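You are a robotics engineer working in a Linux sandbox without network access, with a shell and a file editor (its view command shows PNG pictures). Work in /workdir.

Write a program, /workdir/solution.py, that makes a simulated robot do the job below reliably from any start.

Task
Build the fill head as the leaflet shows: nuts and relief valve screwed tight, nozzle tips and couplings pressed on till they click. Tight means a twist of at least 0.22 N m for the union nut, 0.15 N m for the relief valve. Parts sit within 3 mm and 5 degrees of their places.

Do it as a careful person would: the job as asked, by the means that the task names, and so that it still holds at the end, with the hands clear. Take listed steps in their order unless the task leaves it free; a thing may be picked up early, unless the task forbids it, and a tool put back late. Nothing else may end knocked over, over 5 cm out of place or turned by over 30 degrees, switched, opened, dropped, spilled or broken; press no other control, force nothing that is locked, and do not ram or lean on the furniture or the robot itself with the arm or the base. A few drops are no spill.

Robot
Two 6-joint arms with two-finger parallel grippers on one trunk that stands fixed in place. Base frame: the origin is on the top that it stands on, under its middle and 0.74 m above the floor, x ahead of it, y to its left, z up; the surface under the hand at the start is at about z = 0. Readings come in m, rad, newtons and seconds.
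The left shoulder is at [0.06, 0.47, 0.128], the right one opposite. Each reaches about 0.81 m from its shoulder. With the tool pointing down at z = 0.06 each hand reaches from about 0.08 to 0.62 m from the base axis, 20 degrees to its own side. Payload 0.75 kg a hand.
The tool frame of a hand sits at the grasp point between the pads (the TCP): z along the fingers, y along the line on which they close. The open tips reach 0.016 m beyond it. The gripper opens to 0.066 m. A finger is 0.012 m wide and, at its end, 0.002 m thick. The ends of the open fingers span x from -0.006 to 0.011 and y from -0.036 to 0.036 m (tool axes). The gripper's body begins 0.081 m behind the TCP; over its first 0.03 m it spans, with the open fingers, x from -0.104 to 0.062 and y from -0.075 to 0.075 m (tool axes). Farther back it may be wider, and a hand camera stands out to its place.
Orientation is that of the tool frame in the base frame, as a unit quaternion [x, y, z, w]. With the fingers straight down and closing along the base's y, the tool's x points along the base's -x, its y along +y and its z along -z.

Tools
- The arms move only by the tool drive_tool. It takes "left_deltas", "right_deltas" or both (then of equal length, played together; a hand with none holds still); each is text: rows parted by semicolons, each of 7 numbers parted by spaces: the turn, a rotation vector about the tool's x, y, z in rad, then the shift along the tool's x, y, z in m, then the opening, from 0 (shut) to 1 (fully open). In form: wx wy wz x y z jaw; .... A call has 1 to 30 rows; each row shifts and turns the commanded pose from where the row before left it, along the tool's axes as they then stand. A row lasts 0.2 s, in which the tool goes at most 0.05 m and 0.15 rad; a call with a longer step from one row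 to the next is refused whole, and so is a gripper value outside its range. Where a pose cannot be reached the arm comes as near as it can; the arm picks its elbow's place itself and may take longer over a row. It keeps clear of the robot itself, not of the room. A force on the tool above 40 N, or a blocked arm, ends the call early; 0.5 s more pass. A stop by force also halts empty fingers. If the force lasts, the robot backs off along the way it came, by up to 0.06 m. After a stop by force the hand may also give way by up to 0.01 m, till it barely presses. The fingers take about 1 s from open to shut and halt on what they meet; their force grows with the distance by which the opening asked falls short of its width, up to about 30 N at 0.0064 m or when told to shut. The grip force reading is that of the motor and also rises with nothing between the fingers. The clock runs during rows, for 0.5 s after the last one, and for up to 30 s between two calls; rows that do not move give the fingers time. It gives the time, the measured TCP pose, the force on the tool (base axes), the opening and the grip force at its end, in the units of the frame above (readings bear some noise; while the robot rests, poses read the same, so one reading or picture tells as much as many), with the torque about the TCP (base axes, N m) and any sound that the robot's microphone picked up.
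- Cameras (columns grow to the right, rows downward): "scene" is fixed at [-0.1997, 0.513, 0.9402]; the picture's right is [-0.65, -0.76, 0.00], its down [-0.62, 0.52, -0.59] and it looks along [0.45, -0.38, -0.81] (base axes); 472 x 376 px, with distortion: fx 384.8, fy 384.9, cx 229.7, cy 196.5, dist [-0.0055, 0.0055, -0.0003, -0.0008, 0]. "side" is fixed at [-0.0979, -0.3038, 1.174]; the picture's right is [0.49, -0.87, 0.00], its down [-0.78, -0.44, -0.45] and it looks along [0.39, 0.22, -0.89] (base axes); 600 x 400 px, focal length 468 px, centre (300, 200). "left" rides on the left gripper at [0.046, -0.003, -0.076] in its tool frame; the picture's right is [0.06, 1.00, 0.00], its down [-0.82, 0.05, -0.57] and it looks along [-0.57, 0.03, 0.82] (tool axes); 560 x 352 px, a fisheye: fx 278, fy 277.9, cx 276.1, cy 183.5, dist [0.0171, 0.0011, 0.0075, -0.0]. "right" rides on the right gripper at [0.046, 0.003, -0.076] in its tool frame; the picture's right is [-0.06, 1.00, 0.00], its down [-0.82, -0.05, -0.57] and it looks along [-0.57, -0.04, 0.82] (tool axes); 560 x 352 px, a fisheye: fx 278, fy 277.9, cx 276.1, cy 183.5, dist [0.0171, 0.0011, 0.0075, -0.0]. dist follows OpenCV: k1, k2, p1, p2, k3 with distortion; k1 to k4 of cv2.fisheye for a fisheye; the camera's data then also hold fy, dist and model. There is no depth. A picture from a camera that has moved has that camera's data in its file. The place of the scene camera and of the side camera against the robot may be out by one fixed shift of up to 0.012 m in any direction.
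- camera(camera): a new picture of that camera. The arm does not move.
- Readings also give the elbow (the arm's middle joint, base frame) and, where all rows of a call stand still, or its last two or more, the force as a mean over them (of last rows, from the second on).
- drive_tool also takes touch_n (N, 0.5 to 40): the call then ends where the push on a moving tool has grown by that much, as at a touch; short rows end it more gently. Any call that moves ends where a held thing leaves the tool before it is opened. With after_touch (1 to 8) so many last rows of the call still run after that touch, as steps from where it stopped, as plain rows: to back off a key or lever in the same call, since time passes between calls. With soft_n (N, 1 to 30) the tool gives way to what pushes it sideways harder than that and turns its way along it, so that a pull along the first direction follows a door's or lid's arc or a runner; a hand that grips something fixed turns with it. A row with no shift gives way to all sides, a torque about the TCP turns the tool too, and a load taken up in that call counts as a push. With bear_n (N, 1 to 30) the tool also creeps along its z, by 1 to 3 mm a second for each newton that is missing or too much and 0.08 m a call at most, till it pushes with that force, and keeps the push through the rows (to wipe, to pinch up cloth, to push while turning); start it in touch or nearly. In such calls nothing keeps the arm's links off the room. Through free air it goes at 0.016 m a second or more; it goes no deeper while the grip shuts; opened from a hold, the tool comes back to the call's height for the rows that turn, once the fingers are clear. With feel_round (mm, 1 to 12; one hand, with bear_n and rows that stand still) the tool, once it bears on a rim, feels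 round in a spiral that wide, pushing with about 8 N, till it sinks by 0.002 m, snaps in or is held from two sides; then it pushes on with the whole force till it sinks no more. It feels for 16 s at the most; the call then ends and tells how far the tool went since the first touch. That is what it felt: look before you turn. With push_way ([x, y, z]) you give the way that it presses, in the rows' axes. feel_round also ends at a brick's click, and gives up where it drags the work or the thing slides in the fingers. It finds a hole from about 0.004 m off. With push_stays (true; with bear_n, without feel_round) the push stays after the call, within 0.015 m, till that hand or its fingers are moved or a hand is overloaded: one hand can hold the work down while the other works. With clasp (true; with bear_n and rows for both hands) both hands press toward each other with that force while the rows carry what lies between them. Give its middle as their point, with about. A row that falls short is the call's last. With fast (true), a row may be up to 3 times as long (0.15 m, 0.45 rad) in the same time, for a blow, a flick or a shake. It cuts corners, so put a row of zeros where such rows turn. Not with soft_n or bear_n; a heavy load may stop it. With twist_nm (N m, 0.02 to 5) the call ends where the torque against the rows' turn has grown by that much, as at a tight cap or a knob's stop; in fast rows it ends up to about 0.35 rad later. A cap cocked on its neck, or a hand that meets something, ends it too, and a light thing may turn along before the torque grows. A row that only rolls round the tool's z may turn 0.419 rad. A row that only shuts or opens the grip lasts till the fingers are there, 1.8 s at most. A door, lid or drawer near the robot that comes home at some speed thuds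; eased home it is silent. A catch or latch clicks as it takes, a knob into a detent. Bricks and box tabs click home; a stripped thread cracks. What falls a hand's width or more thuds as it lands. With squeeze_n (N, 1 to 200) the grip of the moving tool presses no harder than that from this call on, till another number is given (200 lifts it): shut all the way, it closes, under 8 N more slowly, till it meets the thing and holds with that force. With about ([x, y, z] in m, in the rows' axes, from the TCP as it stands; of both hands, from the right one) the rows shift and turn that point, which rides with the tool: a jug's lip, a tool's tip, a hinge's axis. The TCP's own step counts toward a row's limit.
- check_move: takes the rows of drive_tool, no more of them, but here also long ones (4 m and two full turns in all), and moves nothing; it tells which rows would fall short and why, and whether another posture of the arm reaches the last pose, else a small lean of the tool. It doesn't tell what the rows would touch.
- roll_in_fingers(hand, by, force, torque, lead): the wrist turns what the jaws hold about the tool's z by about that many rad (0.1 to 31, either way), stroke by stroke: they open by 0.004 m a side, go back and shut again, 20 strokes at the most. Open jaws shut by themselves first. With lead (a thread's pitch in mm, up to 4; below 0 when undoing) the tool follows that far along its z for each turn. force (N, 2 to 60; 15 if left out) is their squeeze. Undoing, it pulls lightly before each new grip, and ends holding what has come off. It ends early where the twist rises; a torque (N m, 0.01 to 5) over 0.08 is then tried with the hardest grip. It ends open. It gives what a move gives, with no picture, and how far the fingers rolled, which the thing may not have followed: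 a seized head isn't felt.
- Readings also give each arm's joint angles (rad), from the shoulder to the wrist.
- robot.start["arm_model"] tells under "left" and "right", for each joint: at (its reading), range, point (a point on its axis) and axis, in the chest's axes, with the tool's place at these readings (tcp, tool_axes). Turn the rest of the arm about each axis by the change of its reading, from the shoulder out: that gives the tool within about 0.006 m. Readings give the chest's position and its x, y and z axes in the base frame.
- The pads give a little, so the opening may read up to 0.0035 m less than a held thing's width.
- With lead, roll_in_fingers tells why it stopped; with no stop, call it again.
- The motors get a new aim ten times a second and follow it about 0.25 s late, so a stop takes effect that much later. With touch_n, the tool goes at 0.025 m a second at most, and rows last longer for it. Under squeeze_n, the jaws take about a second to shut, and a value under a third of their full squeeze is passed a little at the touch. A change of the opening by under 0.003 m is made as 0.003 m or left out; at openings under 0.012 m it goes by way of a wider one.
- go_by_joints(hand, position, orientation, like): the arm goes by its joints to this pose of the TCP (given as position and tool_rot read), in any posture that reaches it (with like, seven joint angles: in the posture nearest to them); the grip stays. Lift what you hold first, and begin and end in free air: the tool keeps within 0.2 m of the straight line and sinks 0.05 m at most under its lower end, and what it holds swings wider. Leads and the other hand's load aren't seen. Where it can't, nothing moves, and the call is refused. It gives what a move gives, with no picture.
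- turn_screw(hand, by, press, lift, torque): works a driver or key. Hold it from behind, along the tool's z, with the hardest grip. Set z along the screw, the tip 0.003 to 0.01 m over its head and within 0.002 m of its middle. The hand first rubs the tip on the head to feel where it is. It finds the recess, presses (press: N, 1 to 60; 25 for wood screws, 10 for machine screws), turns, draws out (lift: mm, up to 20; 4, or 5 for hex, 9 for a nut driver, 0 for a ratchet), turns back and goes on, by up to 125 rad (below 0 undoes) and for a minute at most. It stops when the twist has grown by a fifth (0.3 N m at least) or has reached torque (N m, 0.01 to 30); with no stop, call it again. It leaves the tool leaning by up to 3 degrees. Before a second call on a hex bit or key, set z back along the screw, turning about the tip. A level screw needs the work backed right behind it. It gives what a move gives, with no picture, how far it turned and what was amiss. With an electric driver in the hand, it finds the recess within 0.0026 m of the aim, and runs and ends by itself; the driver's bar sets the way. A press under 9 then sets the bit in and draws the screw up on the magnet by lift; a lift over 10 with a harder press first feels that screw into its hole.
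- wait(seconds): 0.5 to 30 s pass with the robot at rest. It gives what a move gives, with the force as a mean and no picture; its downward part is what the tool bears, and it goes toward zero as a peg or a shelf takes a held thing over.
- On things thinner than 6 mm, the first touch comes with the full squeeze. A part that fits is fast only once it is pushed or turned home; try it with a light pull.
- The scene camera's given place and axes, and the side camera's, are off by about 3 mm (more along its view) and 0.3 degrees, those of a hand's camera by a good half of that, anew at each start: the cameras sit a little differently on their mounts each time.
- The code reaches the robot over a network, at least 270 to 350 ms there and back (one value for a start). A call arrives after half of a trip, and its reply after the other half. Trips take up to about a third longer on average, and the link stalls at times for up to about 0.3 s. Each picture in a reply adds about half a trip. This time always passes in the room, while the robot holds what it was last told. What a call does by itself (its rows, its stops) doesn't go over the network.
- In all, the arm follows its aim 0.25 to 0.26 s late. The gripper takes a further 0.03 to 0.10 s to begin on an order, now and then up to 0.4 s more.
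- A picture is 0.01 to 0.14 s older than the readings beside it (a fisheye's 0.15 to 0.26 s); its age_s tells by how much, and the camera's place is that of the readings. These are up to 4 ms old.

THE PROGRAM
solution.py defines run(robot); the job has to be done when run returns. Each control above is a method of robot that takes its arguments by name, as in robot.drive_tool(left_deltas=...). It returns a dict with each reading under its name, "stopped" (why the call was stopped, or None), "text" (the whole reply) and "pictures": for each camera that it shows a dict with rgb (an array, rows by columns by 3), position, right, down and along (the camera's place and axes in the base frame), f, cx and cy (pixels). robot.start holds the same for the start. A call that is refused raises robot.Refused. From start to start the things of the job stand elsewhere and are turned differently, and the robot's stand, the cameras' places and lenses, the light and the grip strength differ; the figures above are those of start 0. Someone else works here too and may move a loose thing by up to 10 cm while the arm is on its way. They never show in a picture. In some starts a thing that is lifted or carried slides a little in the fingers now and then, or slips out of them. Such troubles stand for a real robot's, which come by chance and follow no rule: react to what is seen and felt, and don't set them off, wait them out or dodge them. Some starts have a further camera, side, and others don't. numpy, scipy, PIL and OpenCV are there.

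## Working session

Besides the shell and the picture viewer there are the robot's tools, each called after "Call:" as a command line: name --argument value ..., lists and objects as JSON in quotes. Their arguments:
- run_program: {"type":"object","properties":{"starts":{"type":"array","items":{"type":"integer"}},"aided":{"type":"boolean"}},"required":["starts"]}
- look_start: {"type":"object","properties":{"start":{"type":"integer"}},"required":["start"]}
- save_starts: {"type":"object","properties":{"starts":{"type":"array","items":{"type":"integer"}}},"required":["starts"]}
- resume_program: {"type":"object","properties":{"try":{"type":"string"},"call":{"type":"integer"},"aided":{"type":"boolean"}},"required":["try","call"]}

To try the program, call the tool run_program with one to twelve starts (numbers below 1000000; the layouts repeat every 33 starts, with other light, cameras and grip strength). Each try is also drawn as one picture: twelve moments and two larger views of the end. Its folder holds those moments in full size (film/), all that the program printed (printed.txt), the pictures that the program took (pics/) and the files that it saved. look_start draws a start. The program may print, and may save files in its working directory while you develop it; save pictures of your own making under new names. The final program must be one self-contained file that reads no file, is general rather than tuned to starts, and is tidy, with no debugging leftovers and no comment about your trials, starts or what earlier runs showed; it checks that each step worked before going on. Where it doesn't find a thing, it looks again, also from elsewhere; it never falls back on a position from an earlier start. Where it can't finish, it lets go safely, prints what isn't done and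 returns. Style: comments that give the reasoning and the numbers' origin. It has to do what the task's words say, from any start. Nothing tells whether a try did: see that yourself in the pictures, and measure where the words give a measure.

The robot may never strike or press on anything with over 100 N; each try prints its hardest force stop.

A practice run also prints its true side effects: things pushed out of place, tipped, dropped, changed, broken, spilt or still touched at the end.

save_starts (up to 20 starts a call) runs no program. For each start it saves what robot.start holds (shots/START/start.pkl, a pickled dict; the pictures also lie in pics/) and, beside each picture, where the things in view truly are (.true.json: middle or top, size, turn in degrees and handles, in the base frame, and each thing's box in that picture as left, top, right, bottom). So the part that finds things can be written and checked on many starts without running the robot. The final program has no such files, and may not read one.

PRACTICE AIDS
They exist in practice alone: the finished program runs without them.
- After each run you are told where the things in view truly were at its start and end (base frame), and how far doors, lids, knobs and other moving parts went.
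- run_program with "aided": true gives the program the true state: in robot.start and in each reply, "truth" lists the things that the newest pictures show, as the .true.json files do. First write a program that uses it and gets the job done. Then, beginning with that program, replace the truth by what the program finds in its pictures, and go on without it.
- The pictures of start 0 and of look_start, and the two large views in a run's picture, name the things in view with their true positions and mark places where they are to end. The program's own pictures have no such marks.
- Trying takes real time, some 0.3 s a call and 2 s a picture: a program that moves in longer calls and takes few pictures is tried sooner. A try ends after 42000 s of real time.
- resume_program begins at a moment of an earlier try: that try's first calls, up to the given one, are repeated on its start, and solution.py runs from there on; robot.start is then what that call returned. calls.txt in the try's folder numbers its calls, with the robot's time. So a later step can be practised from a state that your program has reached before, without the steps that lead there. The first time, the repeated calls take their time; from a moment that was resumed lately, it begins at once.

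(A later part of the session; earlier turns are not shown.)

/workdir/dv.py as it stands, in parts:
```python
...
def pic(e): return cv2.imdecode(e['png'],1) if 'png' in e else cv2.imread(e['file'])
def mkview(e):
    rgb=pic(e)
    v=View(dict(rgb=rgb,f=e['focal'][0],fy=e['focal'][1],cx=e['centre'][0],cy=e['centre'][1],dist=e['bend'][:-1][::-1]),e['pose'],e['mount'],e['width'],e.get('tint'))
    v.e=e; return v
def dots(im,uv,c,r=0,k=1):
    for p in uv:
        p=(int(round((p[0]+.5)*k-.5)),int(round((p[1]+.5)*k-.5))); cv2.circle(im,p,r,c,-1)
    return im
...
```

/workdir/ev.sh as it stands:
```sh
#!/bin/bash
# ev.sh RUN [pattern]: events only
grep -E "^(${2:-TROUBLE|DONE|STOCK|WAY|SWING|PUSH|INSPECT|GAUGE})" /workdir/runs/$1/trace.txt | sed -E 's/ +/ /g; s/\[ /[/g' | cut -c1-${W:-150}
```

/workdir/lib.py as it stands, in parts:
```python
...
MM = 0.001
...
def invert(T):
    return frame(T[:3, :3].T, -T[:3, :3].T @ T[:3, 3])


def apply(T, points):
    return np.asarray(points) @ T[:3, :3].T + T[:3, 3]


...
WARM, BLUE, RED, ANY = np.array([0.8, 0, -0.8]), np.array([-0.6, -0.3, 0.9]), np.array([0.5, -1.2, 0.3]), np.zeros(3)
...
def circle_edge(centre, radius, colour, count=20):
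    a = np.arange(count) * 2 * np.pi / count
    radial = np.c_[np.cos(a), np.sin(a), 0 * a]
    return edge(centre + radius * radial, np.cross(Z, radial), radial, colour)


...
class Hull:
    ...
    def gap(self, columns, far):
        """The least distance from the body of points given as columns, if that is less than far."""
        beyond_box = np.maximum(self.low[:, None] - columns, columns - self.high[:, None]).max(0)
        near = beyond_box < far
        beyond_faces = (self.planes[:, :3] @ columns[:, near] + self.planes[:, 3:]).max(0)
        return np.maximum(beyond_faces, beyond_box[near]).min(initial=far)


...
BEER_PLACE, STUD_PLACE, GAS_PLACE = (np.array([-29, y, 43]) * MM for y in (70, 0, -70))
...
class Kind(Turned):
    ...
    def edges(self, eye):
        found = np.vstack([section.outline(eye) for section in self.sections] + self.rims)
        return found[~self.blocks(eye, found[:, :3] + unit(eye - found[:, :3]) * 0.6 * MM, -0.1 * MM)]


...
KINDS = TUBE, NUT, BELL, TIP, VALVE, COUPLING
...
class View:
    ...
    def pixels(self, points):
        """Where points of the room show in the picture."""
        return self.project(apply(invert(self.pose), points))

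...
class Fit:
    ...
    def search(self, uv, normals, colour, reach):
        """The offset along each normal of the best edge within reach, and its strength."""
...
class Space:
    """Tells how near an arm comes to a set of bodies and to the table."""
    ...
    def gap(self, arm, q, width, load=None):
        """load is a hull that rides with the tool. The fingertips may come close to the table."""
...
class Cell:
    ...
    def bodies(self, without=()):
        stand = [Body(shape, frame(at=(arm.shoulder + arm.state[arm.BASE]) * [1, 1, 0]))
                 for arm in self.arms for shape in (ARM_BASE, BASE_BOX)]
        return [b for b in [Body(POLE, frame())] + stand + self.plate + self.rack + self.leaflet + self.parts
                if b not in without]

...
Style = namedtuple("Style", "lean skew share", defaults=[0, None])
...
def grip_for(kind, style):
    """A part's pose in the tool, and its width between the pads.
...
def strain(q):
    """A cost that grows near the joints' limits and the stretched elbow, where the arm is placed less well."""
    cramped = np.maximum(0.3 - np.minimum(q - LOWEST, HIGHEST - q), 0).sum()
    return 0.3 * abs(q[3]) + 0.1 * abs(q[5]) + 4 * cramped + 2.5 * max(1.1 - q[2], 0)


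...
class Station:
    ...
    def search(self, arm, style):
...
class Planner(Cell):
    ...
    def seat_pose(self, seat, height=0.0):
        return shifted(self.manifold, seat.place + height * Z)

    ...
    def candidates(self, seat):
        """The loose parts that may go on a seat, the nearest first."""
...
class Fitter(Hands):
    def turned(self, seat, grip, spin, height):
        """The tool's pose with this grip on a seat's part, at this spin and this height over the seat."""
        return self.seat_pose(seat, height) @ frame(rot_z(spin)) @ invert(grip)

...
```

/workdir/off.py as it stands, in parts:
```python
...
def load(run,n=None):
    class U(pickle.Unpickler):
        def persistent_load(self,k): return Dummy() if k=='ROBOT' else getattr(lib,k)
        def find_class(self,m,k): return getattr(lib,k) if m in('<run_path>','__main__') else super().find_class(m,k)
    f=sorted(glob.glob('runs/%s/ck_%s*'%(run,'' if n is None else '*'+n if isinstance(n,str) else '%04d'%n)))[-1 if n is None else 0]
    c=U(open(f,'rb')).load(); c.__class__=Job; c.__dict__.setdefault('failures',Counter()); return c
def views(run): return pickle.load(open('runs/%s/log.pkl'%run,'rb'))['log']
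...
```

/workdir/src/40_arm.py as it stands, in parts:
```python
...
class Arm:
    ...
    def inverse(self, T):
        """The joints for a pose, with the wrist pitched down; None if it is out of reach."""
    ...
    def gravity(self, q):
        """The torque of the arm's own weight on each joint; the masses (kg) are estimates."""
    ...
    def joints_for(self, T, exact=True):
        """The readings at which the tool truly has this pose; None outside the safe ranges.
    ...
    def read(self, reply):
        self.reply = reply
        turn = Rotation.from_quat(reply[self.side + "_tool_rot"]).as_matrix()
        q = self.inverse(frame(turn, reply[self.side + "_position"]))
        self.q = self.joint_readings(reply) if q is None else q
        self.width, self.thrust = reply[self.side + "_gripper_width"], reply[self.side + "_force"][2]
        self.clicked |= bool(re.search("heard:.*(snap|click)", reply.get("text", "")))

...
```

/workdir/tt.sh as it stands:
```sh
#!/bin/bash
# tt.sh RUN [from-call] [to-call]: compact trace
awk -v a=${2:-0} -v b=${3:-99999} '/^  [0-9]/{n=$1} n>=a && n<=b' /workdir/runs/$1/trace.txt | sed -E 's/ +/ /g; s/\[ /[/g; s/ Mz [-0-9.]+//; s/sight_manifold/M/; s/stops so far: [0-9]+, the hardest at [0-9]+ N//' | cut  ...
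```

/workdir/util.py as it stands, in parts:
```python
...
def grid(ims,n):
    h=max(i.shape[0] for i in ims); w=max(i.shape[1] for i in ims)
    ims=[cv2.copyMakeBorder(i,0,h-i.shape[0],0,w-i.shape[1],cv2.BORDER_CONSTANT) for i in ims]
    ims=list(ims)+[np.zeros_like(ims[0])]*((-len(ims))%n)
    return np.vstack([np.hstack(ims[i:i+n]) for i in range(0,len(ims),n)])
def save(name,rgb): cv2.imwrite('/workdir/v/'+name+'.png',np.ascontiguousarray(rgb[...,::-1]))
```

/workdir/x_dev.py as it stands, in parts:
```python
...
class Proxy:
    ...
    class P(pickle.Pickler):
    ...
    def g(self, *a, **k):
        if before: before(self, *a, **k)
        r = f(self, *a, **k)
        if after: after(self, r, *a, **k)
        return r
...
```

```bash
cd /workdir && python - <<'E'
from off import *
np.set_printoptions(precision=1)
M=pickle.load(open('runs/039_start3/log.pkl','rb'))['moves']; c=load('039_start3','valve')
for m in M:
    if 123<=m['n']<=160 and m['side']=='left':
        a=c.arms[0]; F=a.forward
        print(m['n'],'d',m['d'].astype(int),'q-aim',(m['q']-m['aim'])*1e3,'c-aim',(m['c']-m['aim'])*1e3,'roll %.2f'%m['q'][5],'cmd-q xyz',(F(m['c'])-F(m['q']))[:3,3]*1e3)
E
sed -n '/^128 /,/^133 /p' runs/039_start3/calls.txt | cut -c1-300; head -3 runs/039_start3/calls.txt | cut -c1-200
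```

```text
123 d [-1  1  1  1 -1  1] q-aim [-0.6 -2.1  5.2 -0.5 -1.5  1.4] c-aim [-2.2 -4.6  0.   2.2 -4.4  2.8] roll 0.00 cmd-q xyz [ 0.7 -1.8  2.7]
125 d [-1  1  1 -1 -1  1] q-aim [-1.9  1.7  6.4 -0.3 -1.6  4.7] c-aim [-2.2 -4.7  0.  -2.8 -4.4  2.8] roll 0.01 cmd-q xyz [ 0.5 -2.4  4.9]
127 d [-1  1  1 -1 -1  1] q-aim [ -2.7   3.9 -12.3  -1.2  10.6   1.3] c-aim [-2.2 -4.7  0.  -2.8 -4.4  2.8] roll 0.01 cmd-q xyz [ 0.  -0.2  0.6]
128 d [-1  1  1 -1 -1 -1] q-aim [ 1.3  5.1  6.1 -6.7 -5.3  6. ] c-aim [-2.2 -4.5  0.  -2.6 -3.6 -2.8] roll -2.82 cmd-q xyz [ 0.  -1.9  6.4]
131 d [-1 -1  1  1 -1  1] q-aim [ 0.2  8.5  2.2 -2.7 -3.5 -1.6] c-aim [ -2.2 -43.9   0.    2.   -3.6   2.8] roll 2.83 cmd-q xyz [ 1.  -2.3 26.4]
133 d [-1 -1 -1  1  1 -1] q-aim [  1.7  -8.2 -18.9   0.4  10.6   3.3] c-aim [ -2.2 -43.9 -15.    2.4   3.   -2.8] roll -2.82 cmd-q xyz [-0.6 -2.  16.5]
136 d [-1 -1  1  1 -1  1] q-aim [  0.7 -29.4  18.6  -0.1 -26.2  -6.6] c-aim [ -2.2 -43.9   0.    2.   -3.6   2.8] roll 2.83 cmd-q xyz [-0.6 -1.1 12.6]
138 d [-1 -1 -1  1  1 -1] q-aim [  0.6 -28.1   3.7  -0.9  -6.3   1.7] c-aim [ -2.2 -43.9 -15.    2.4   3.   -2.8] roll -2.82 cmd-q xyz [ 0.9 -3.2 13.2]
141 d [-1  1  1  1 -1  1] q-aim [  0.9 -36.4  16.6   0.8 -21.3  -4.1] c-aim [-2.2 -4.5  0.   2.  -3.6  2.8] roll 2.83 cmd-q xyz [ -1.4  -0.2 -10.9]
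142 d [0 0 0 0 0 0] q-aim [0. 0. 0. 0. 0. 0.] c-aim [  0.  -17.9  -5.6  -0.4  -0.4   0. ] roll 2.82 cmd-q xyz [ 0.9 -1.8 10.5]
144 d [ 1  1 -1  1  1  1] q-aim [ -1.8 -24.8  -9.3  -4.4   5.2  -0.3] c-aim [  2.2  -4.5 -15.    2.1   3.    2.8] roll 2.83 cmd-q xyz [ 3.4  0.5 -8.5]
146 d [ 1  1 -1  1  1 -1] q-aim [ 5.8  5.2 -4.9  2.4  3.8  9.3] c-aim [  2.2  -4.5 -15.    2.4   3.   -2.8] roll -2.81 cmd-q xyz [ 0.  -3.7  7.6]
147 d [0 0 0 0 0 0] q-aim [0. 0. 0. 0. 0. 0.] c-aim [  0.  -18.4  -5.6   0.1  -0.8   0. ] roll -0.71 cmd-q xyz [ 1.2 -2.1 10.7]
148 d [ 0 -1 -1  1  1 -1] q-aim [ -0.1  -1.7 -10.2   4.    7.7 -21.3] c-aim [  0.  -43.9 -15.    2.4   3.   -2.8] roll -2.84 cmd-q xyz [ 1.5 -3.2 22.2]
156 d [0 0 0 0 0 0] q-aim [0. 0. 0. 0. 0. 0.] c-aim [  0.  -18.3  -5.6  -0.6  -0.5   0. ] roll 1.68 cmd-q xyz [ 1.1 -2.2 10.6]
158 d [-1 -1 -1 -1  1 -1] q-aim [ -2.8  -7.5 -13.   -2.5  10.3 -23.6] c-aim [ -2.2 -43.9 -15.   -2.6   3.   -2.8] roll -2.85 cmd-q xyz [ 1.8 -2.6 18.5]
160 d [0 0 0 0 0 0] q-aim [0. 0. 0. 0. 0. 0.] c-aim [  0.  -18.   -5.6   0.   -0.3   0. ] roll -2.55 cmd-q xyz [ 1.1 -1.9 10.5]
128 295.3 s drive_tool
129 295.6 s camera
130 305.3 s drive_tool
131 309.5 s drive_tool
132 316.7 s drive_tool
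133 320.8 s drive_tool
1 0.9 s go_by_joints
2 1.9 s go_by_joints
3 6.6 s drive_tool
```

```bash
cd /workdir && cat > fr.py <<'E'
from off import *
np.set_printoptions(precision=1)
def rows(run,side):
    M=[m for m in pickle.load(open('runs/%s/log.pkl'%run,'rb'))['moves'] if m['side']==side]; c=load(run,'survey'); a=c.arms[side=='right']; F=a.forward
    out=[]; seg=0; T=None
    for m in M:
        if T is None: T=F(m['c0'])
        if not m['ok']: T=None; seg+=1; continue
        T=T@invert(F(m['c0']))@F(m['c']); ct=a.inverse(T)
        if ct is None: continue
        out.append(dict(m,ct=ct,seg=seg,g=a.gravity(m['q']),mv=m['q']-m['q0']))
    return out
if __name__=='__main__':
  for run in sys.argv[1:]:
    for side in('left','right'):
        R=rows(run,side); s=''
        for j in range(6):
            # differences between consecutive well-moved free arrivals remove the drift
            G=[r for r in R if abs(r['mv'][j])>0.03 and r['w']>0.0 and abs(r['q']-r['aim']).max()<0.05 and np.sign(r['mv'][j])==r['d'][j]]
            A=np.array([[r['d'][j],r['g'][j],r['seg']] for r in G]); y=np.array([r['ct'][j]-r['q'][j] for r in G])*1e3
            k=np.diff(A[:,2])==0; dA=np.diff(A[:,:2],axis=0)[k]; dy=np.diff(y)[k]
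            w=np.ones(len(dy))
            for _ in range(5):
                p=np.linalg.lstsq(dA*w[:,None],dy*w,rcond=None)[0]; e=dy-dA@p; w=1/np.sqrt(1+(e/5)**2)
            s+=' | h%5.1f g%5.1f s%4.1f'%(p[0],p[1],1.05*np.median(abs(e)))
        print(run[4:],side[0],s)
E
python fr.py 038_start{1,2,3,4} 039_start{3,4,5,6,7,8}
```

```text
start1 l  | h  3.7 g  0.0 s 3.3 | h 19.5 g -5.1 s 5.8 | h  5.6 g -5.0 s 5.9 | h  0.9 g-14.2 s 3.7 | h  3.2 g-15.7 s 3.6 | h  4.4 g  0.0 s 5.5
start1 r  | h  1.8 g  0.0 s 1.9 | h 21.0 g -2.7 s 6.2 | h 10.1 g  5.1 s 6.7 | h  0.5 g-18.4 s 4.4 | h  5.6 g -9.0 s 5.1 | h  2.4 g  0.0 s 5.7
start2 l  | h  1.9 g  0.0 s 2.2 | h 17.1 g -1.9 s 6.2 | h  7.5 g-10.8 s 4.7 | h  1.1 g-10.0 s 3.3 | h  4.4 g -4.2 s 3.3 | h -0.9 g  0.0 s 6.3
start2 r  | h  1.1 g  0.0 s 1.4 | h 17.9 g -0.1 s 6.0 | h  7.2 g-11.1 s 8.5 | h  4.9 g -8.7 s 3.3 | h  4.0 g -5.0 s 6.2 | h  5.2 g  0.0 s 5.2
start3 l  | h  2.5 g  0.0 s 2.1 | h 13.1 g -3.4 s 3.5 | h  6.4 g-10.6 s 3.0 | h  1.6 g-12.9 s 2.5 | h  3.2 g  4.1 s 2.4 | h  4.0 g  0.0 s 3.0
start3 r  | h  4.0 g  0.0 s 2.3 | h 16.0 g -2.7 s 3.6 | h  8.7 g  6.3 s 3.2 | h  1.0 g-18.5 s 3.5 | h  4.8 g -2.3 s 2.4 | h  4.2 g  0.0 s 3.7
start4 l  | h  3.2 g  0.0 s 2.1 | h 19.3 g -1.0 s 7.1 | h  9.6 g -5.3 s 7.1 | h  2.6 g-17.4 s 2.7 | h  4.9 g  3.0 s 5.1 | h  5.5 g  0.0 s 5.5
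start4 r  | h  2.7 g  0.0 s 3.9 | h 13.0 g  0.2 s 5.8 | h  8.2 g  3.7 s 6.7 | h  1.3 g-20.4 s 3.8 | h  3.3 g  7.1 s 4.9 | h  4.7 g  0.0 s 4.9
start3 l  | h  1.6 g  0.0 s 2.5 | h 20.6 g -5.9 s 3.0 | h  7.5 g  8.0 s 5.2 | h -1.5 g-14.0 s 6.6 | h  3.3 g-17.1 s 3.8 | h  4.2 g  0.0 s 5.1
start3 r  | h  3.4 g  0.0 s 2.4 | h 19.7 g -2.3 s 5.3 | h  9.9 g  2.4 s 4.5 | h  2.2 g-15.9 s 2.8 | h  5.5 g -4.4 s 3.8 | h  3.7 g  0.0 s 4.0
start4 l  | h  2.8 g  0.0 s 2.3 | h 21.7 g -3.3 s11.9 | h  8.6 g  8.0 s 8.9 | h  0.1 g-15.6 s 5.8 | h  4.3 g-18.2 s 6.7 | h  3.2 g  0.0 s 6.4
start4 r  | h  3.8 g  0.0 s 5.5 | h 17.4 g -2.4 s 4.9 | h  7.0 g  9.3 s 5.6 | h  2.1 g-21.4 s 4.0 | h  2.2 g -7.2 s 4.1 | h  5.2 g  0.0 s 4.9
start5 l  | h  2.7 g  0.0 s 2.5 | h 21.9 g -5.9 s 5.4 | h 11.8 g  1.7 s 7.6 | h  1.4 g-11.6 s 2.7 | h  5.4 g-49.2 s 6.9 | h  2.1 g  0.0 s 6.2
start5 r  | h  2.6 g  0.0 s 4.6 | h 16.4 g -3.5 s 5.4 | h  7.0 g  6.0 s 7.4 | h  2.0 g-10.1 s 4.0 | h  3.9 g-14.5 s 4.9 | h  2.7 g  0.0 s 4.5
start6 l  | h  1.6 g  0.0 s 3.7 | h 21.9 g -6.3 s 7.5 | h 10.3 g 17.3 s 6.6 | h  1.5 g-13.0 s 3.1 | h  5.6 g-39.4 s 4.7 | h  2.2 g  0.0 s 3.5
start6 r  | h  2.0 g  0.0 s 2.8 | h 19.0 g -3.6 s 5.9 | h  8.2 g -1.7 s 5.0 | h  2.6 g-11.1 s 3.2 | h  3.7 g-16.7 s 4.9 | h  3.2 g  0.0 s 4.5
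start7 l  | h  2.7 g  0.0 s 2.2 | h 20.4 g -6.5 s 4.4 | h  7.4 g 10.0 s 5.8 | h  3.3 g-14.1 s 2.9 | h  2.7 g-35.7 s 4.0 | h  4.7 g  0.0 s 4.5
start7 r  | h  4.3 g  0.0 s 4.4 | h 18.8 g -2.9 s 6.4 | h  8.3 g 13.2 s 7.5 | h  2.5 g -7.7 s 4.1 | h  3.2 g-17.6 s 4.0 | h  3.2 g  0.0 s 5.8
start8 l  | h  2.7 g  0.0 s 3.1 | h 20.2 g -3.7 s 5.5 | h  9.9 g -2.3 s 6.0 | h  2.2 g -9.9 s 2.8 | h  4.8 g-14.5 s 4.7 | h  4.3 g  0.0 s 4.6
start8 r  | h  1.0 g  0.0 s 3.3 | h 14.7 g -1.5 s 5.5 | h  7.2 g -1.3 s 5.6 | h  2.7 g-10.6 s 2.8 | h  4.6 g  3.9 s 4.1 | h  3.5 g  0.0 s 4.3
```

```bash
cd /workdir && ./ev.sh 039_start3 "SWING"; python - <<'E'
from off import *
np.set_printoptions(precision=1)
M=pickle.load(open('runs/039_start3/log.pkl','rb'))['moves']; c=load('039_start3','valve')
for m in M:
    if 488<=m['n']<=516 and m['side']=='left':
        a=c.arms[0]; F=a.forward
        print(m['n'],'w%.0f'%(m['w']*1e3),'d',m['d'].astype(int),'q-aim',np.round((m['q']-m['aim'])*1e3).astype(int),'c-aim',np.round((m['c']-m['aim'])*1e3).astype(int),'q',np.round(m['q']*100).astype(int),'off',(F(m['q'])-F(m['aim']))[:3,3]*1e3)
E
```

```text
SWING left lean 0 [462. 138. 300.]
SWING right lean -30 [552. 348. 450.]
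SWING left lean -30 [369. 348. 357.]
SWING left lean -45 [210. 186. 201.]
SWING left lean -37 [381. 159. 270.]
488 w44 d [-1 -1 -1 -1  1  1] q-aim [ 0 -2 -4 -3  2 -2] c-aim [ -2 -41 -15   0   2   3] q [-110   36  123   35  145 -112] off [-0.2 -0.4  2. ]
489 w44 d [ 1  1 -1  1 -1  1] q-aim [ 0 -2  4  2 -5  5] c-aim [  2  -6 -15  -2  -3   3] q [-69  82  61 -81 209 188] off [ 0.2 -0.5 -0.6]
491 w44 d [ 1  1  1  1 -1  1] q-aim [ 1 -1 -1  1  3  5] c-aim [ 2 -6  0 -2 -3  3] q [-69  83  91 -75 186 210] off [0.2 0.8 0.6]
493 w44 d [ 1  1  1  1 -1  1] q-aim [ 0  4  3  2 -1  0] c-aim [ 2 -6  0 -2 -3  3] q [-69  85  94 -74 183 212] off [-0.1  0.8 -2.8]
494 w44 d [ 1 -1  1 -1 -1 -1] q-aim [ 0 -4 -1 -1  3 -2] c-aim [  2 -46   0  -7  -3  -3] q [-67  75 111 -78 168 207] off [-0.4 -0.   2.6]
496 w32 d [-1  1 -1  1  1  1] q-aim [ -2  -3 -18  -7   1 -14] c-aim [ -2  -7 -15  -1   4   3] q [-73 104  54 -70 211 218] off [ 0.3 -2.9  5.7]
497 w42 d [ 1 -1  1 -1 -1 -1] q-aim [-1  2  8  1  3 -4] c-aim [  2 -46   0  -7  -3  -3] q [-67  76 112 -78 168 207] off [-2.1  1.2 -2.3]
498 w33 d [-1  1 -1  1  1  1] q-aim [ -6  28 -61 -10  21 -26] c-aim [ -2  -7 -15  -1   4   3] q [-73 107  50 -70 213 216] off [ 0.3 -4.1  0.9]
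499 w43 d [ 1 -1  1 -1 -1 -1] q-aim [-13   7   7 -14  -1   4] c-aim [  2 -46   0  -7  -3  -3] q [-68  76 112 -80 168 207] off [-7.1 -4.6 -2.8]
500 w33 d [0 0 0 0 0 0] q-aim [0 0 0 0 0 0] c-aim [  0 -21  -6  -3   1   0] q [-73 109  48 -72 215 215] off [0. 0. 0.]
501 w42 d [ 1 -1  1 -1 -1 -1] q-aim [-14  -4  18 -19 -12   5] c-aim [  2 -46   0  -7  -3  -3] q [-68  75 113 -80 167 208] off [-8.1 -5.9 -0.2]
502 w32 d [-1  1 -1  1  1  1] q-aim [ -4   6 -14  -1   5   0] c-aim [ -2  -7 -15  -1   4   3] q [-73 105  54 -69 211 219] off [-0.9 -1.7  0.4]
503 w42 d [ 1 -1  1 -1 -1 -1] q-aim [ 8  2  4 -5  1  7] c-aim [  2 -46   0  -7  -3  -3] q [-66  76 111 -79 168 208] off [ 2.3  2.4 -1. ]
504 w32 d [-1  1 -1  1  1  1] q-aim [ 10  17 -52 -17   6 -12] c-aim [ -2  -7 -15  -1   4   3] q [-72 106  51 -71 211 218] off [ 6.7 -2.2  4.5]
505 w42 d [ 1 -1  1 -1 -1 -1] q-aim [ 1 -5  7 -8 -5  4] c-aim [  2 -46   0  -7  -3  -3] q [-67  75 112 -79 167 207] off [-0.3 -0.6  1.4]
507 w32 d [-1  1 -1  1  1  1] q-aim [  0   0 -18   4   1  -7] c-aim [ -2  -7 -15  -1   4   3] q [-73 105  54 -68 211 218] off [ 2.1 -1.1  2.9]
508 w42 d [ 1 -1  1 -1 -1 -1] q-aim [ 9 -1  6 -6  3  4] c-aim [  2 -46   0  -7  -3  -3] q [-66  76 112 -79 168 207] off [1.8 3.  0.1]
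509 w33 d [-1  1 -1  1  1  1] q-aim [ -2  13 -41   6  10 -15] c-aim [ -2  -7 -15  -1   4   3] q [-73 106  52 -68 212 218] off [ 2.8 -1.5  1.7]
510 w42 d [ 1 -1  1 -1 -1 -1] q-aim [ 0  0  9 -5 -8 -3] c-aim [  2 -46   0  -7  -3  -3] q [-67  76 112 -79 167 207] off [-0.8 -0.7 -1.7]
511 w32 d [0 0 0 0 0 0] q-aim [0 0 0 0 0 0] c-aim [  0 -21  -6  -3   1   0] q [-73 108  48 -70 214 216] off [0. 0. 0.]
512 w43 d [ 1 -1  1 -1 -1 -1] q-aim [-10   2  16 -10  -3  -1] c-aim [  2 -46   0  -7  -3  -3] q [-68  76 112 -79 168 207] off [-7.  -2.4 -3.2]
513 w33 d [-1  1 -1  1  1  1] q-aim [ -9  23 -41  -6  21 -18] c-aim [ -2  -7 -15  -1   4   3] q [-73 107  52 -69 213 217] off [-2.2 -2.7 -0.9]
514 w42 d [ 1 -1  1 -1 -1 -1] q-aim [ 7  5 -2 -6 10 -7] c-aim [  2 -46   0  -7  -3  -3] q [-66  76 111 -79 169 206] off [ 1.4  2.4 -0.2]
515 w32 d [-1  1 -1  1  1  1] q-aim [ -2  28 -55  -1  24 -25] c-aim [ -2  -7 -15  -1   4   3] q [-73 107  50 -69 213 217] off [ 1.8 -1.  -0.7]
516 w43 d [ 1 -1  1 -1 -1 -1] q-aim [ -4   3   5 -12  -2  -1] c-aim [  2 -46   0  -7  -3  -3] q [-67  76 111 -79 168 207] off [-3.  -2.3 -0.8]
```

```bash
cd /workdir && cat > sw.py <<'E'
from off import *
for run in sys.argv[1:]:
    c=load(run,'fill_tube_1'); print(run,c.manifold[:2,3])
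    for seat in c.seats[5:9]:
        p=c.candidates(seat)[0]; p.pose,p.state,seat.part=c.seat_pose(seat),'fitted',p
        kind,space=seat.kind,Space(c.bodies([seat.part])); opening,spins=kind.girth+8*MM,np.radians(np.arange(0,720,3)); out=[]
        for arm,lean in product(c.arms,np.radians([-52,-45,-37,-30,45,52])):
            grip=grip_for(kind,Style(lean))[0]
            J=lambda spin,h: arm.joints_for(c.turned(seat,grip,spin,h),False)
            def clear(spin,h):
                q=J(spin,h); return q is not None and space.gap(arm,q,opening)>3.5*MM
            free=np.tile([clear(s,0) and clear(s,seat.rest) for s in spins[:120]],2); labels,count=label(free); seen=set()
            for run_ in (spins[labels==k+1] for k in range(count)):
                if len(run_)<5 or run_[0]<0.01 or run_[0]>6.29: continue
                e=any(all(clear(s,h) for h in np.linspace(0,seat.entry+10*MM,5)) for s in run_)
                Q=np.array([J(s,0) for s in run_]); st=[strain(q) for q in Q]
                if e: out.append((len(run_),'%s%d@%d:%d(e%.2f st%.1f)'%(arm.side[0],np.degrees(lean),np.degrees(run_.mean())%360,3*len(run_)-3,Q[:,2].min(),max(st))))
        print('  ',seat.name[-1],*[o for _,o in sorted(out)[::-1][:7]])
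E
python sw.py 039_start3 039_start4 039_start6; for r in runs/03[89]_*; do python -c "
from off import *
print('$r',load('$r'[5:],'survey').manifold[:2,3])"; done
```

```text
039_start3 [0.32 0.02]
   4 r-29@90:204(e0.97 st0.7) r-37@132:138(e0.71 st2.3) r-45@130:117(e0.69 st2.7) r45@309:114(e0.71 st2.3) r-52@124:111(e0.74 st2.5) r52@324:72(e0.71 st2.6) r-45@3:66(e1.48 st1.4)
   3 r-29@358:21(e1.29 st0.3) l-29@358:21(e1.10 st0.3) r-45@158:18(e0.51 st3.6) r45@340:15(e0.46 st4.0) r-52@157:15(e0.51 st3.8) r-37@346:15(e1.20 st0.4) l-37@346:15(e1.35 st0.3)
   2 l-45@198:24(e0.60 st3.3) r-29@1:21(e0.81 st1.0) l45@16:21(e0.55 st3.7) l-37@190:21(e0.63 st2.8) l-29@1:21(e1.47 st0.3) l52@20:18(e0.63 st3.1) l-52@201:18(e0.66 st2.9)
   1 l-37@270:222(e0.91 st2.2) l-29@270:204(e1.11 st0.5) l45@55:123(e0.88 st1.7) l-45@235:123(e0.91 st1.7) l-52@241:117(e0.94 st1.7) l-45@357:66(e1.65 st1.4) l45@175:63(e1.69 st1.4)
039_start4 [0.26 0.07]
   4 r-29@90:204(e0.86 st0.9) r-37@135:132(e0.53 st3.7) r45@315:108(e0.54 st3.7) r-45@135:108(e0.59 st3.3) r52@310:105(e0.57 st3.5) r-52@130:105(e0.61 st3.2) r-37@18:78(e1.36 st1.1)
   3 l-45@188:42(e0.58 st3.5) l-37@179:42(e0.61 st2.9) l45@9:36(e0.61 st3.0) l-52@192:36(e0.58 st3.7) l52@13:33(e0.64 st2.9) l-29@180:24(e0.90 st0.8) r-29@358:21(e1.01 st0.6)
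   2 l-45@180:60(e0.94 st2.2) l45@0:54(e0.93 st1.3) l52@6:48(e0.92 st1.5) l-52@186:48(e0.95 st1.6) l-37@179:42(e1.15 st0.7) l-29@180:24(e1.31 st0.4) l-29@1:21(e1.80 st0.4)
   1 l-29@270:204(e1.59 st0.8) l-52@226:141(e1.27 st2.0) l45@42:138(e1.31 st1.6) l-45@223:135(e1.35 st1.6) l-37@225:132(e1.46 st1.3) l52@10:75(e1.23 st0.7) l-45@357:66(e1.94 st1.5)
039_start6 [ 0.31 -0.08]
   4 r-29@90:204(e1.37 st0.5) r-37@127:147(e1.22 st1.2) r45@312:144(e1.05 st1.4) r-45@132:144(e1.08 st2.0) r52@298:135(e1.09 st2.1) r-52@118:135(e1.12 st2.6) r-45@1:63(e1.89 st1.7)
   3 r-37@179:42(e0.84 st1.9) r-45@167:36(e0.85 st1.9) r45@349:33(e0.82 st2.0) r-52@163:27(e0.89 st1.9) r52@345:24(e0.86 st1.9) r-29@180:24(e1.06 st0.4) r-29@358:21(e1.73 st0.4)
   2 r-45@160:21(e0.59 st3.2) r-37@169:21(e0.50 st3.9) r-29@1:21(e1.43 st0.3) l-29@1:21(e0.87 st0.9) r45@341:18(e0.55 st3.6) r-52@158:18(e0.56 st3.7) r52@340:15(e0.53 st4.0)
   1 l-37@280:201(e0.52 st3.3) l-29@271:201(e0.52 st3.2) l45@54:96(e0.46 st4.0) l-45@234:96(e0.52 st3.6) l-52@235:93(e0.48 st4.1) l-45@355:69(e1.13 st1.3) l45@174:66(e1.18 st1.3)
runs/038_start1 [ 0.31 -0.08]
runs/038_start2 [ 0.31 -0.08]
runs/038_start3 [0.32 0.02]
runs/038_start4 [0.26 0.07]
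runs/039_start3 [0.32 0.02]
runs/039_start4 [0.26 0.07]
runs/039_start5 [0.31 0.02]
runs/039_start6 [ 0.31 -0.08]
runs/039_start7 [0.31 0.02]
runs/039_start8 [0.3  0.02]
```

```bash
cd /workdir && cat > pu.py <<'E'
import re,sys
for run in sys.argv[1:]:
    L=open('runs/%s/trace.txt'%run).read().split('\n'); way=''
    for i,l in enumerate(L):
        if l.startswith('WAY'): way=l
        if l.startswith('PUSH'):
            j=i-2; seq=[]
            while j>0 and re.match(r'  \d',L[j]) and len(seq)<13: seq.append(L[j]); j-=1
            seq=seq[::-1]; P=[]
            for s in seq:
                m=re.match(r'  (\d+) \S+ (\w) \[(.*?)\] off \[(.*?)\] w(\S+) g(\d+) F \[(.*?)\]',s); P.append((m[1],m[2],[float(v) for v in m[3].split()],[float(v) for v in m[4].split()],float(m[5]),int(m[6]),[int(v) for v in m[7].split()]))
            print(run[4:],P[0][0],re.sub(r'\[.*\]|WAY|nozzle|coupling on','',way)[:24].replace('  ',' '),l[13:14],'w%.0f g%d'%P[0][4:6],'z',[int(P[0][2][2]-p[2][2]) for p in P[1:]],'F',[p[6][2] for p in P[1:]],'lat',[round((p[3][0]**2+p[3][1]**2)**.5,1) for p in (P[0],P[len(P)//2],P[-1])])
E
python pu.py 039_start{3,4,5,6,7} | sed 's/, /,/g'
```

```text
start3 856  tip 4 r0(0.7+1.0) T w17 g32 z [1,4,6] F [9,18,25] lat [0.8,0.8,1.1]
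start3 905  tip 3 r-12(1.0+1.2) F w17 g32 z [0,1,1,2,2,4,8,16] F [14,23,23,24,30,26,26,28] lat [1.8,2.5,9.0]
start4 940  tip 4 r0(0.7+1.1) T w17 g34 z [1,2,5] F [18,21,19] lat [0.9,1.3,1.3]
start4 981  tip 3 l-12(1.4+1.2) T w17 g32 z [1,2,2,2,3,4,18] F [13,11,20,23,25,22,21] lat [0.8,1.8,9.3]
start4 1049  tip 2 l0(0.6+1.0) T w17 g32 z [1,1,5] F [17,20,20] lat [0.2,0.3,0.4]
start4 1132  tip 1 l0(0.4+1.0) T w17 g33 z [0,0,1,1,6] F [15,17,18,22,21] lat [0.4,0.4,0.4]
start4 1222  grey GAS r0(0.4+2.3) T w24 g33 z [0,1,1,2,2,2,6] F [12,16,15,16,20,23,23] lat [1.0,0.6,0.6]
start4 1315  black BEER l-12(0.9+2 T w24 g33 z [0,1,1,1,2,2,3,4,5,5,12] F [11,13,18,20,21,24,22,27,27,27,1] lat [0.6,1.6,0.0]
start5 1094  tip 4 r0(0.6+1.0) T w17 g33 z [1,1,2,2,5] F [11,13,18,20,19] lat [0.4,0.6,0.6]
start5 1121  tip 3 r-12(1.1+1.2) T w17 g33 z [0,1,5] F [11,20,17] lat [0.9,1.1,1.4]
start5 1164  tip 2 l0(0.7+1.1) T w17 g33 z [0,2,5] F [14,17,23] lat [0.8,0.7,0.7]
start5 1211  tip 1 l0(0.7+1.0) T w17 g33 z [1,2,5] F [20,17,20] lat [0.1,0.0,0.0]
start5 1311  grey GAS r0(0.5+2.3) T w24 g33 z [0,1,1,3,6] F [14,18,20,19,28] lat [3.2,3.0,3.3]
start5 1486  black BEER l0(0.5+2.3 T w24 g34 z [0,1,1,1,1,6] F [10,13,15,17,19,23] lat [0.9,0.8,0.7]
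start6 1102  tip 4 r0(0.8+1.0) T w16 g33 z [2,4] F [13,18] lat [0.1,0.4,0.1]
start6 1392  tip 3 r0(0.7+1.0) T w17 g33 z [1,2,3,7] F [13,18,20,18] lat [0.4,0.5,0.5]
start6 1461  tip 2 r0(0.7+1.6) T w17 g33 z [1,2,4,6] F [14,15,17,22] lat [0.6,0.6,0.8]
start6 1517  tip 1 l-12(1.1+1.2) F w16 g34 z [1,2,2,4,10] F [14,15,25,24,21] lat [0.7,2.0,5.3]
start6 1536  tip 1 l-12(1.1+1.2) F w12 g0 z [3,10,11,11,11,11,11,12,12,12,13,12] F [6,9,22,24,20,25,30,32,28,37,30,4] lat [0.9,2.4,0.0]
start6 1565  tip 1 l-12(1.1+1.2) T w12 g0 z [6,12,13,16] F [6,4,21,19] lat [0.3,1.7,2.1]
start6 1640  grey GAS r0(0.7+2.3) T w24 g33 z [0,0,1,2,5] F [16,17,20,21,22] lat [2.1,2.7,2.7]
start6 1776  black BEER r0(0.5+2.3 T w23 g32 z [1,1,3,6] F [13,15,20,17] lat [2.6,2.7,2.9]
start7 1030  tip 4 r0(0.8+1.0) T w16 g33 z [2,6] F [17,12] lat [0.9,0.8,0.8]
start7 1072  tip 3 r-12(1.2+1.3) T w17 g33 z [0,0,1,2,5,7,18] F [13,16,26,23,24,25,20] lat [2.1,3.0,10.0]
start7 1120  tip 2 r-25(1.8+1.7) T w17 g33 z [1,5] F [14,16] lat [0.8,0.9,1.3]
start7 1161  tip 1 l0(0.7+1.0) T w17 g33 z [1,4] F [12,14] lat [1.0,1.2,1.0]
start7 1420  grey GAS r-12(0.7+2.1 F w24 g34 z [1,1,2,2,2,3,6,12] F [16,15,21,22,22,24,27,2] lat [1.0,1.5,0.0]
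start7 1438  grey GAS r-12(0.7+2.1 T w12 g0 z [-3,2,19,20,20,20,20,20,21,24] F [1,4,2,17,11,22,23,20,25,31] lat [0.9,0.9,0.3]
start7 1502  black BEER l0(0.5+2.3 T w24 g33 z [0,1,1,1,2,6] F [11,14,13,19,17,20] lat [0.6,0.6,0.6]
```

```bash
cd /workdir && ./tt.sh 039_start6 1514 1571 | cut -c1-100 | grep -v "M n"
```

```text
 1514 3430s l [331 29 190] off [-0.4 0.1 3.2] w16.5 g33 F [2 -3 5] 
 1515 3431s l [331 29 182] off [-0.7 0.2 -0.6] w16.5 g33 F [2 -2 4] 
 1516 3432s l [332 29 177] off [0.1 0.4 2.1] w16.5 g33 F [-2 5 7] 
SINK nozzle tip True 5.3 of 7.0 F7
 1517 3434s l [332 29 177] off [-0. 0.7 0.7] w16.5 g34 F [5 -9 14] 
 1518 3435s l [331 30 176] off [-0.4 1.2 0.4] w16.5 g33 F [2 -5 14] 
 1519 3436s l [331 30 175] off [-0.6 1.8 0.5] w16.5 g32 F [1 -4 15] 
 1520 3438s l [331 30 175] off [-0.7 1.9 0.6] w16.5 g33 F [6 -13 25] 
 1521 3439s l [330 31 173] off [-1.4 2.7 -1.4] w16.5 g33 F [6 -13 24] 
 1522 3440s l [329 33 167] off [-2.6 4.6 -4.4] w15.8 g33 F [3 -8 21] 
 1523 3442s l [329 33 167] off [-2.2 4.3 -0.5] w15.6 g33 F [-4 4 12] 
PUSH clicked False
 1524 3443s l [332 30 166] off [0.2 1.4 -1.3] w27.7 g0 F [0 0 6] 
 1525 3446s l [333 30 197] off [0.9 0.1 -0.2] w27.7 g0 F [-2 1 -6] 
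 1526 3449s l [333 26 222] off [0. -0.3 -2.7] w11.7 g0 F [-9 16 -8] 
 1528 3451s l [333 26 198] off [-0.7 -0.3 0.5] w11.7 g0 F [10 -18 7] 
 1530 3454s l [333 26 199] off [-0.7 -0. 0.9] w11.7 g0 F [8 -12 4] 
 1531 3455s l [335 26 199] off [1.9 0.2 1.2] w11.7 g0 F [11 -18 8] 
 1532 3457s l [333 27 199] off [-0.1 0.9 0.6] w11.7 g0 F [8 -14 6] 
 1533 3459s l [334 27 198] off [0.4 1. -0.1] w11.7 g0 F [9 -15 6] 
 1534 3460s l [334 25 198] off [0.8 -0.5 -0.3] w11.7 g0 F [11 -18 7] 
 1535 3462s l [335 25 197] off [1.3 -0.6 -0.8] w11.7 g0 F [12 -18 7] 
 1536 3464s l [334 27 197] off [0.2 0.9 -0.6] w11.7 g0 F [10 -17 7] 
 1537 3465s l [333 25 194] off [-0.6 -0.5 1.9] w11.7 g0 F [9 -16 6] 
 1538 3466s l [332 28 187] off [-1.3 1.7 -5.7] w12.5 g3 F [4 -3 9] 
 1539 3468s l [332 27 186] off [-1.2 1.5 0. ] w13.2 g10 F [7 -11 22] 
 1540 3469s l [332 27 186] off [-1.2 1.5 0.8] w13.2 g9 F [6 -10 24] 
 1541 3471s l [332 28 186] off [-1.4 1.8 0.7] w13.2 g10 F [0 0 20] 
 1542 3472s l [332 28 186] off [-1.5 1.9 0.9] w13.2 g10 F [3 -4 25] 
 1543 3473s l [332 28 186] off [-1.6 2.1 0.8] w13.2 g10 F [5 -8 30] 
 1544 3475s l [332 28 185] off [-1.6 2.2 0.7] w13.4 g10 F [4 -6 32] 
 1545 3476s l [332 28 185] off [-1.7 2.3 0.8] w13.4 g11 F [0 0 28] 
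 1546 3477s l [332 29 185] off [-1.9 2.6 0.5] w13.9 g12 F [4 -7 37] 
 1547 3479s l [331 29 184] off [-2. 2.8 0.7] w14.1 g12 F [-4 4 30] 
 1548 3480s l [331 29 185] off [0. 0. 0.] w13.6 g13 F [-1 -1 4]  stopped in row 2 (left hand): the f
 1549 3482s l [334 24 189] off [0. 0. 0.] w12.1 g0 F [-2 2 -1]  stopped in row 2 (left hand): the he
PUSH clicked False
 1550 3484s l [333 25 226] off [-0.6 1.3 0.9] w12.1 g0 F [-10 16 -9] 
 1551 3487s l [333 27 211] off [0.9 -0.9 2.2] w27.9 g0 F [8 -13 6] 
 1553 3490s l [333 28 180] off [1.2 -0.2 1.4] w27.9 g0 F [8 -12 3] 
 v433 gauge n65 sh0.97 q0.88 d [-0.5 0.7 -3.8] ax [-0. 1.6 -0. ]
GAUGE nozzle tip 1 [-0.5 0.7 3.2] ax [-0. 1.6]
 1555 3492s l [334 28 207] off [0.3 0.1 -1.6] w27.9 g0 F [-8 11 -6] 
INSPECT True
TROUBLE the nozzle tip 1 is stuck above its seat < step assemble run run <module>
=== checkpoint 1555 trouble
 1556 3494s l [333 28 208] off [0.4 0.5 -0.8] w27.9 g0 F [-7 12 -7] 
 1558 3496s l [331 28 179] off [-1.5 0.3 0.3] w27.9 g0 F [8 -12 4] 
 v435 gauge n66 sh1.00 q0.94 d [-0.4 0.6 -0.1] ax [-0. 1.6 -0. ]
GAUGE nozzle tip 1 [-0.4 0.6 3.1] ax [-0. 1.6]
 1560 3499s l [330 27 207] off [-0.1 -0.8 -1.6] w27.9 g0 F [-8 12 -6] 
INSPECT True
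 1561 3501s l [335 26 225] off [1.3 -0.1 0. ] w12.1 g0 F [-9 15 -8] 
 1563 3504s l [334 27 200] off [0.7 0.9 2.3] w12.1 g0 F [11 -17 7] 
 1565 3506s l [334 26 198] off [0.2 0.2 -0.2] w12.1 g0 F [10 -18 7] 
 1566 3507s l [333 27 192] off [-0.3 1. 0.3] w12.1 g0 F [11 -17 6] 
 1567 3509s l [332 27 186] off [-1. 1.4 -5.1] w12.3 g2 F [-4 5 4] 
 1568 3510s l [332 28 185] off [-1. 1.7 -0.6] w13.2 g11 F [6 -10 21] 
 1569 3512s l [332 28 182] off [-1.2 1.7 -1.6] w13.2 g10 F [3 -5 19] heard: snap 
 1570 3514s l [332 27 186] off [0. 0. 0.] w12.1 g0 F [-4 7 -4]  stopped in row 5 (left hand): the he
PUSH clicked True
 1571 3516s l [332 26 227] off [0.8 -0.9 2.5] w12.1 g0 F [-9 16 -9] 
DONE nozzle tip 1 1571 3516s cpu 165 mem 367
=== checkpoint 1571 nozzle tip 1
WAY grey coupling on GAS [239. -181. 12.] NONE
WAY clearing ('coupling', 'right', '108/90/0.5', '2.5', array([148., 21.]))
```

```bash
cd /workdir && cat > sk.py <<'E'
import re,sys
for run in sys.argv[2:]:
    L=open('runs/%s/trace.txt'%run).read().split('\n'); way=''; mv=[]
    for i,l in enumerate(L):
        if l.startswith('WAY') and 'NONE' not in l: way=re.sub(r'\[.*\]|WAY|nozzle|coupling on|\(.*?\)','',l).replace('  ',' '); new=True
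        m=re.match(r'  (\d+) \S+ (\w) \[(.*?)\] off \[(.*?)\] w(\S+) g(\d+) F \[(.*?)\]',l)
        if m: mv.append((m[1],[float(v) for v in m[3].split()],[float(v) for v in m[4].split()],[int(v) for v in m[7].split()]))
        if l.startswith('SINK') and re.search(sys.argv[1],l) and 'of -1' not in l and ('False' in l or not new or 'coupling' in l):
            if new: print(run[4:],way)
            new=False; print('    ',mv[-1][0],l.split(' of ')[0][-10:],'at',mv[-1][1],'off',[p[2] for p in mv[-3:]],'F',[p[3][2] for p in mv[-3:]])
E
python sk.py coupling 039_start{4,5,6,7} | sed 's/, /,/g; s/\.0//g'
```

```text
start4  grey GAS r0
     1221 g True 7.9 at [224,3,77] off [[0.4,0.8,6.4],[0.5,0.8,6],[0.5,0.8,5.6]] F [9,8,8]
start4  black BEER l-12
     1314 g True 6.8 at [229,143,74] off [[-0.6,0.2,3.9],[-0.4,0.3,4.7],[-0.4,0.3,4.6]] F [9,12,12]
start5  grey GAS r0
     1257 False 14.9 at [274,-50,83] off [[-0.5,-0.1,-2.1],[1.7,-1.1,4.1],[1.7,-1.2,7.4]] F [3,13,17]
     1281 False 16.8 at [272,-49,85] off [[-0.3,0.5,2.6],[0.1,0.3,1.3],[0.3,0.6,7.4]] F [4,7,17]
     1310 g True 7.1 at [274,-52,75] off [[1.9,-1.4,6.6],[1.9,-1.5,4.3],[1.9,-1.4,4.9]] F [10,9,9]
start5  black BEER l0
     1485 g True 7 at [273,90,75] off [[0.7,0.5,5.4],[0.9,0.3,5.2],[0.9,0.3,4.8]] F [8,9,9]
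start6  grey GAS r0
     1639 g True 6.6 at [276,-147,75] off [[0.1,-1.3,0.6],[0.6,-1.7,3],[0.6,-1.8,4.3]] F [6,9,14]
start6  black BEER r0
     1713 False 18.2 at [278,-7,86] off [[-0.1,0.3,3.3],[0.4,-0.5,-0.8],[0.8,-1.2,6.1]] F [4,6,17]
     1721 False 20.3 at [277,-5,88] off [[1.1,-0.8,-0.4],[-0.5,0.3,-0.1],[-0.3,0.4,7.4]] F [4,9,17]
     1730 False 17.6 at [278,-8,86] off [[-0.6,-0.4,0.9],[-0.6,0.2,-0.7],[1.2,-1.1,5.3]] F [4,2,17]
     1744 False 18.5 at [278,-6,87] off [[-0.5,-0.4,0.2],[-0.2,-0.6,5.5],[-0,-0.8,7.3]] F [4,13,19]
     1760 False 18 at [275,-4,87] off [[-0.4,0,0.6],[-0.8,-0.1,4.4],[-0.6,0.4,7.4]] F [3,14,17]
     1775 g True 8.7 at [278,-8,77] off [[1.2,-0.9,4.9],[1.3,-1,5.9],[1.5,-1,6.4]] F [10,10,10]
start7  grey GAS r0
     1214 False 15.2 at [274,-47,85] off [[-0.3,-0.1,-0.9],[0.3,0.3,3.5],[0.5,0.3,7.1]] F [3,15,20]
     1234 False 15.4 at [274,-47,85] off [[0.2,-0.1,2],[0.7,0.7,0.6],[0.7,0.5,7.3]] F [3,7,20]
     1248 False 14.2 at [273,-49,83] off [[0.5,0.2,-0.1],[0.6,0.3,2.4],[0.5,-0.1,6.4]] F [2,4,17]
     1262 False 16.2 at [276,-47,85] off [[0,-0.3,-2.3],[1.5,-0.3,5.5],[1.6,-0.3,7.5]] F [4,12,17]
     1277 False 16.5 at [272,-46,85] off [[0.5,0.9,0.4],[0.5,0.7,3.2],[0.5,0.8,7.5]] F [2,12,18]
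     1290 False 15.2 at [274,-47,84] off [[-0.3,0.2,1],[0.7,1.4,1.9],[1.2,1.6,6.8]] F [3,9,18]
     1305 False 15.9 at [276,-46,83] off [[-0.9,0.4,-0.2],[0.5,0.9,3.6],[1,1.1,7]] F [3,10,15]
start7  grey GAS r-12
     1408 False 13.3 at [280,-48,82] off [[-0.4,0.1,-1.7],[0.5,0.5,3.2],[0.3,0,6.3]] F [3,14,15]
     1419 g True 6.9 at [280,-49,74] off [[-0.3,-0.6,4.5],[-0.4,-1,4.3],[-0.4,-1.1,4.6]] F [10,11,12]
start7  black BEER l0
     1501 g True 7.1 at [275,92,74] off [[0.6,-0.2,5],[0.4,-0.4,5.1],[0.4,-0.4,4.9]] F [9,10,10]
```

```bash
cd /workdir && ./tt.sh 039_start7 1196 1216 | cut -c1-110; ./tt.sh 039_start6 1700 1713 | grep " v"| cut -c1-110;  ./tt.sh 039_start5 1240 1257 | grep " v"| cut -c1-110
```

```text
 1196 2612s r [120 -112 18] off [-2.2 -0.9 5.1] w23.4 g32 F [-3 -8 15] 
SINK coupling True 0.3 of -1.0 F15
 1197 2613s r [118 -112 14] off [-3.9 -0.9 1. ] w34.0 g0 F [-3 -5 11] 
 1198 2616s r [118 -113 57] off [-0.5 -1.3 -0.5] w34.3 g0 F [0 -2 -5] 
 v224 M n0 sh0.00 q0.00 d [0. 0. 0.] ax [0. 0. 0.]
 v224 sight_loose n103 sh0.82 q0.71 d [-1.5 -0.5 1. ] ax [0.2 0.1 -0. ]
WAY grey coupling on GAS [119. -120. 24.] r0(0.5+2.3)
 1200 2620s r [119 -115 64] off [-0.2 1.7 2.8] w34.3 g0 F [1 1 4] 
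 v225 M n10 sh1.00 q0.91 d [0.4 -0.7 -0.7] ax [-0.1 0.1 -0. ]
 v225 sight_loose n116 sh0.96 q0.81 d [-0.1 -1.3 0.5] ax [0. 0.2 -0. ]
 1202 2622s r [118 -117 24] off [-0.7 0.8 -0.9] w34.3 g0 F [0 2 4] 
 1203 2624s r [120 -119 25] off [1.1 -0.8 -0.7] w34.3 g0 F [0 0 3] 
 1204 2626s r [119 -118 24] off [0.4 -0.4 -1.6] w34.3 g0 F [1 -2 3] 
 1205 2627s r [119 -117 22] off [-0.1 1. 0.7] w34.3 g0 F [0 3 4] 
 1206 2629s r [119 -117 22] off [-0.1 0.8 0.4] w23.8 g33 F [0 0 6] 
 1207 2631s r [119 -119 60] off [0.4 -0.8 -0.9] w23.8 g32 F [0 0 -6] 
 v226 held n106 q0.67/0.67 pad [0.3 0.1 -0.2] lean 0.6 
 1209 2636s r [273 -49 102] off [-0.6 -1.6 2.4] w23.8 g32 F [0 2 4] 
 1210 2638s r [273 -48 90] off [-0. -0.5 0. ] w23.8 g33 F [0 3 3] 
 v227 M n54 sh0.96 q0.84 d [0.3 1.1 0.5] ax [-0.2 -0.1 -0. ]
 v227 held n82 q0.54/0.55 
 1212 2640s r [273 -47 89] off [-0.3 -0.1 -0.9] w23.8 g33 F [1 2 3] 
 1213 2642s r [274 -47 85] off [0.3 0.3 3.5] w23.8 g33 F [0 2 15] 
 1214 2643s r [274 -47 85] off [0.5 0.3 7.1] w23.8 g33 F [0 2 20] 
SINK coupling False 15.2 of 6.0 F20
 1215 2645s r [274 -47 90] off [0.9 0.6 0.7] w23.8 g33 F [-1 -3 -6] 
 v228 M n56 sh0.97 q0.87 d [0.5 -0.1 0.4] ax [-0.1 0.1 -0. ]
 v228 held n67 q0.42/0.54 
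 v465 M n14 sh0.78 q0.81 d [0.7 0. -0.1] ax [-0.1 0. -0. ]
 v465 sight_loose n100 sh0.83 q0.62 d [1.2 -1.3 -0.6] ax [-0.3 0. 0. ]
 v466 held n87 q0.52/0.51 pad [0.4 0.6 0.1] lean -0.1 
 v467 M n32 sh0.91 q0.79 d [0. 0.9 -2.9] ax [-0.1 -0.1 -0. ]
 v467 held n72 q0.46/0.53 
 v230 held n115 q0.72/0.72 pad [1.5 0.4 -0.4] lean 0.3 
 v231 M n45 sh0.94 q0.84 d [-0.1 1.2 0.4] ax [-0.2 -0.1 -0. ]
 v231 held n104 q0.63/0.63 
```

```bash
cd /workdir && cat > ov.py <<'E'
# ov.py RUN:view ... : overlay of model (held part, posts) on views
from off import *
ims=[]; k=float(sys.argv[1]); x0,x1,y0,y1=eval(sys.argv[2])
for arg in sys.argv[3:]:
    run,i=arg.split(':'); c=load(run,'survey'); e=views(run)[int(i)]; v=mkview(e); im=cv2.resize(pic(e),None,fx=k,fy=k,interpolation=cv2.INTER_CUBIC)
    f=[f for f in e['fits'] if 'manifold' in f[0]][0]; cam=c.manifold@invert(f[3]); v.pose=cam
    if f[1] is not None: dots(im,f[1][:,:2],(0,255,255),1,k)
    for place,r in((GAS_PLACE,5),(BEER_PLACE,6.5)):
        for rr,z in((11.3,0),(11.3,5),(r,20.5)): dots(im,v.pixels(apply(c.manifold,circle_edge(place+z*MM*Z,rr*MM,ANY,40)[:,:3])),(255,0,255),0,k)
    if e['kind']:
        kind=[K for K in KINDS if K.name==e['kind']][0]; P=cam@invert(e['mount'])@e['grip']
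        dots(im,v.pixels(apply(P,kind.edges(invert(P)[:3,:3]@cam[:3,3]+invert(P)[:3,3])[:,:3])),(0,255,0),1,k)
    ims.append(np.ascontiguousarray(im[int(y0*k):int(y1*k),int(x0*k):int(x1*k)]))
util.save('m',util.grid(ims,min(len(ims),max(1,1700//ims[0].shape[1]))))
E
python ov.py 2.2 "(100,470,0,260)" 039_start7:227 039_start7:228 039_start6:467 039_start5:231
```

```text
(no output)
```

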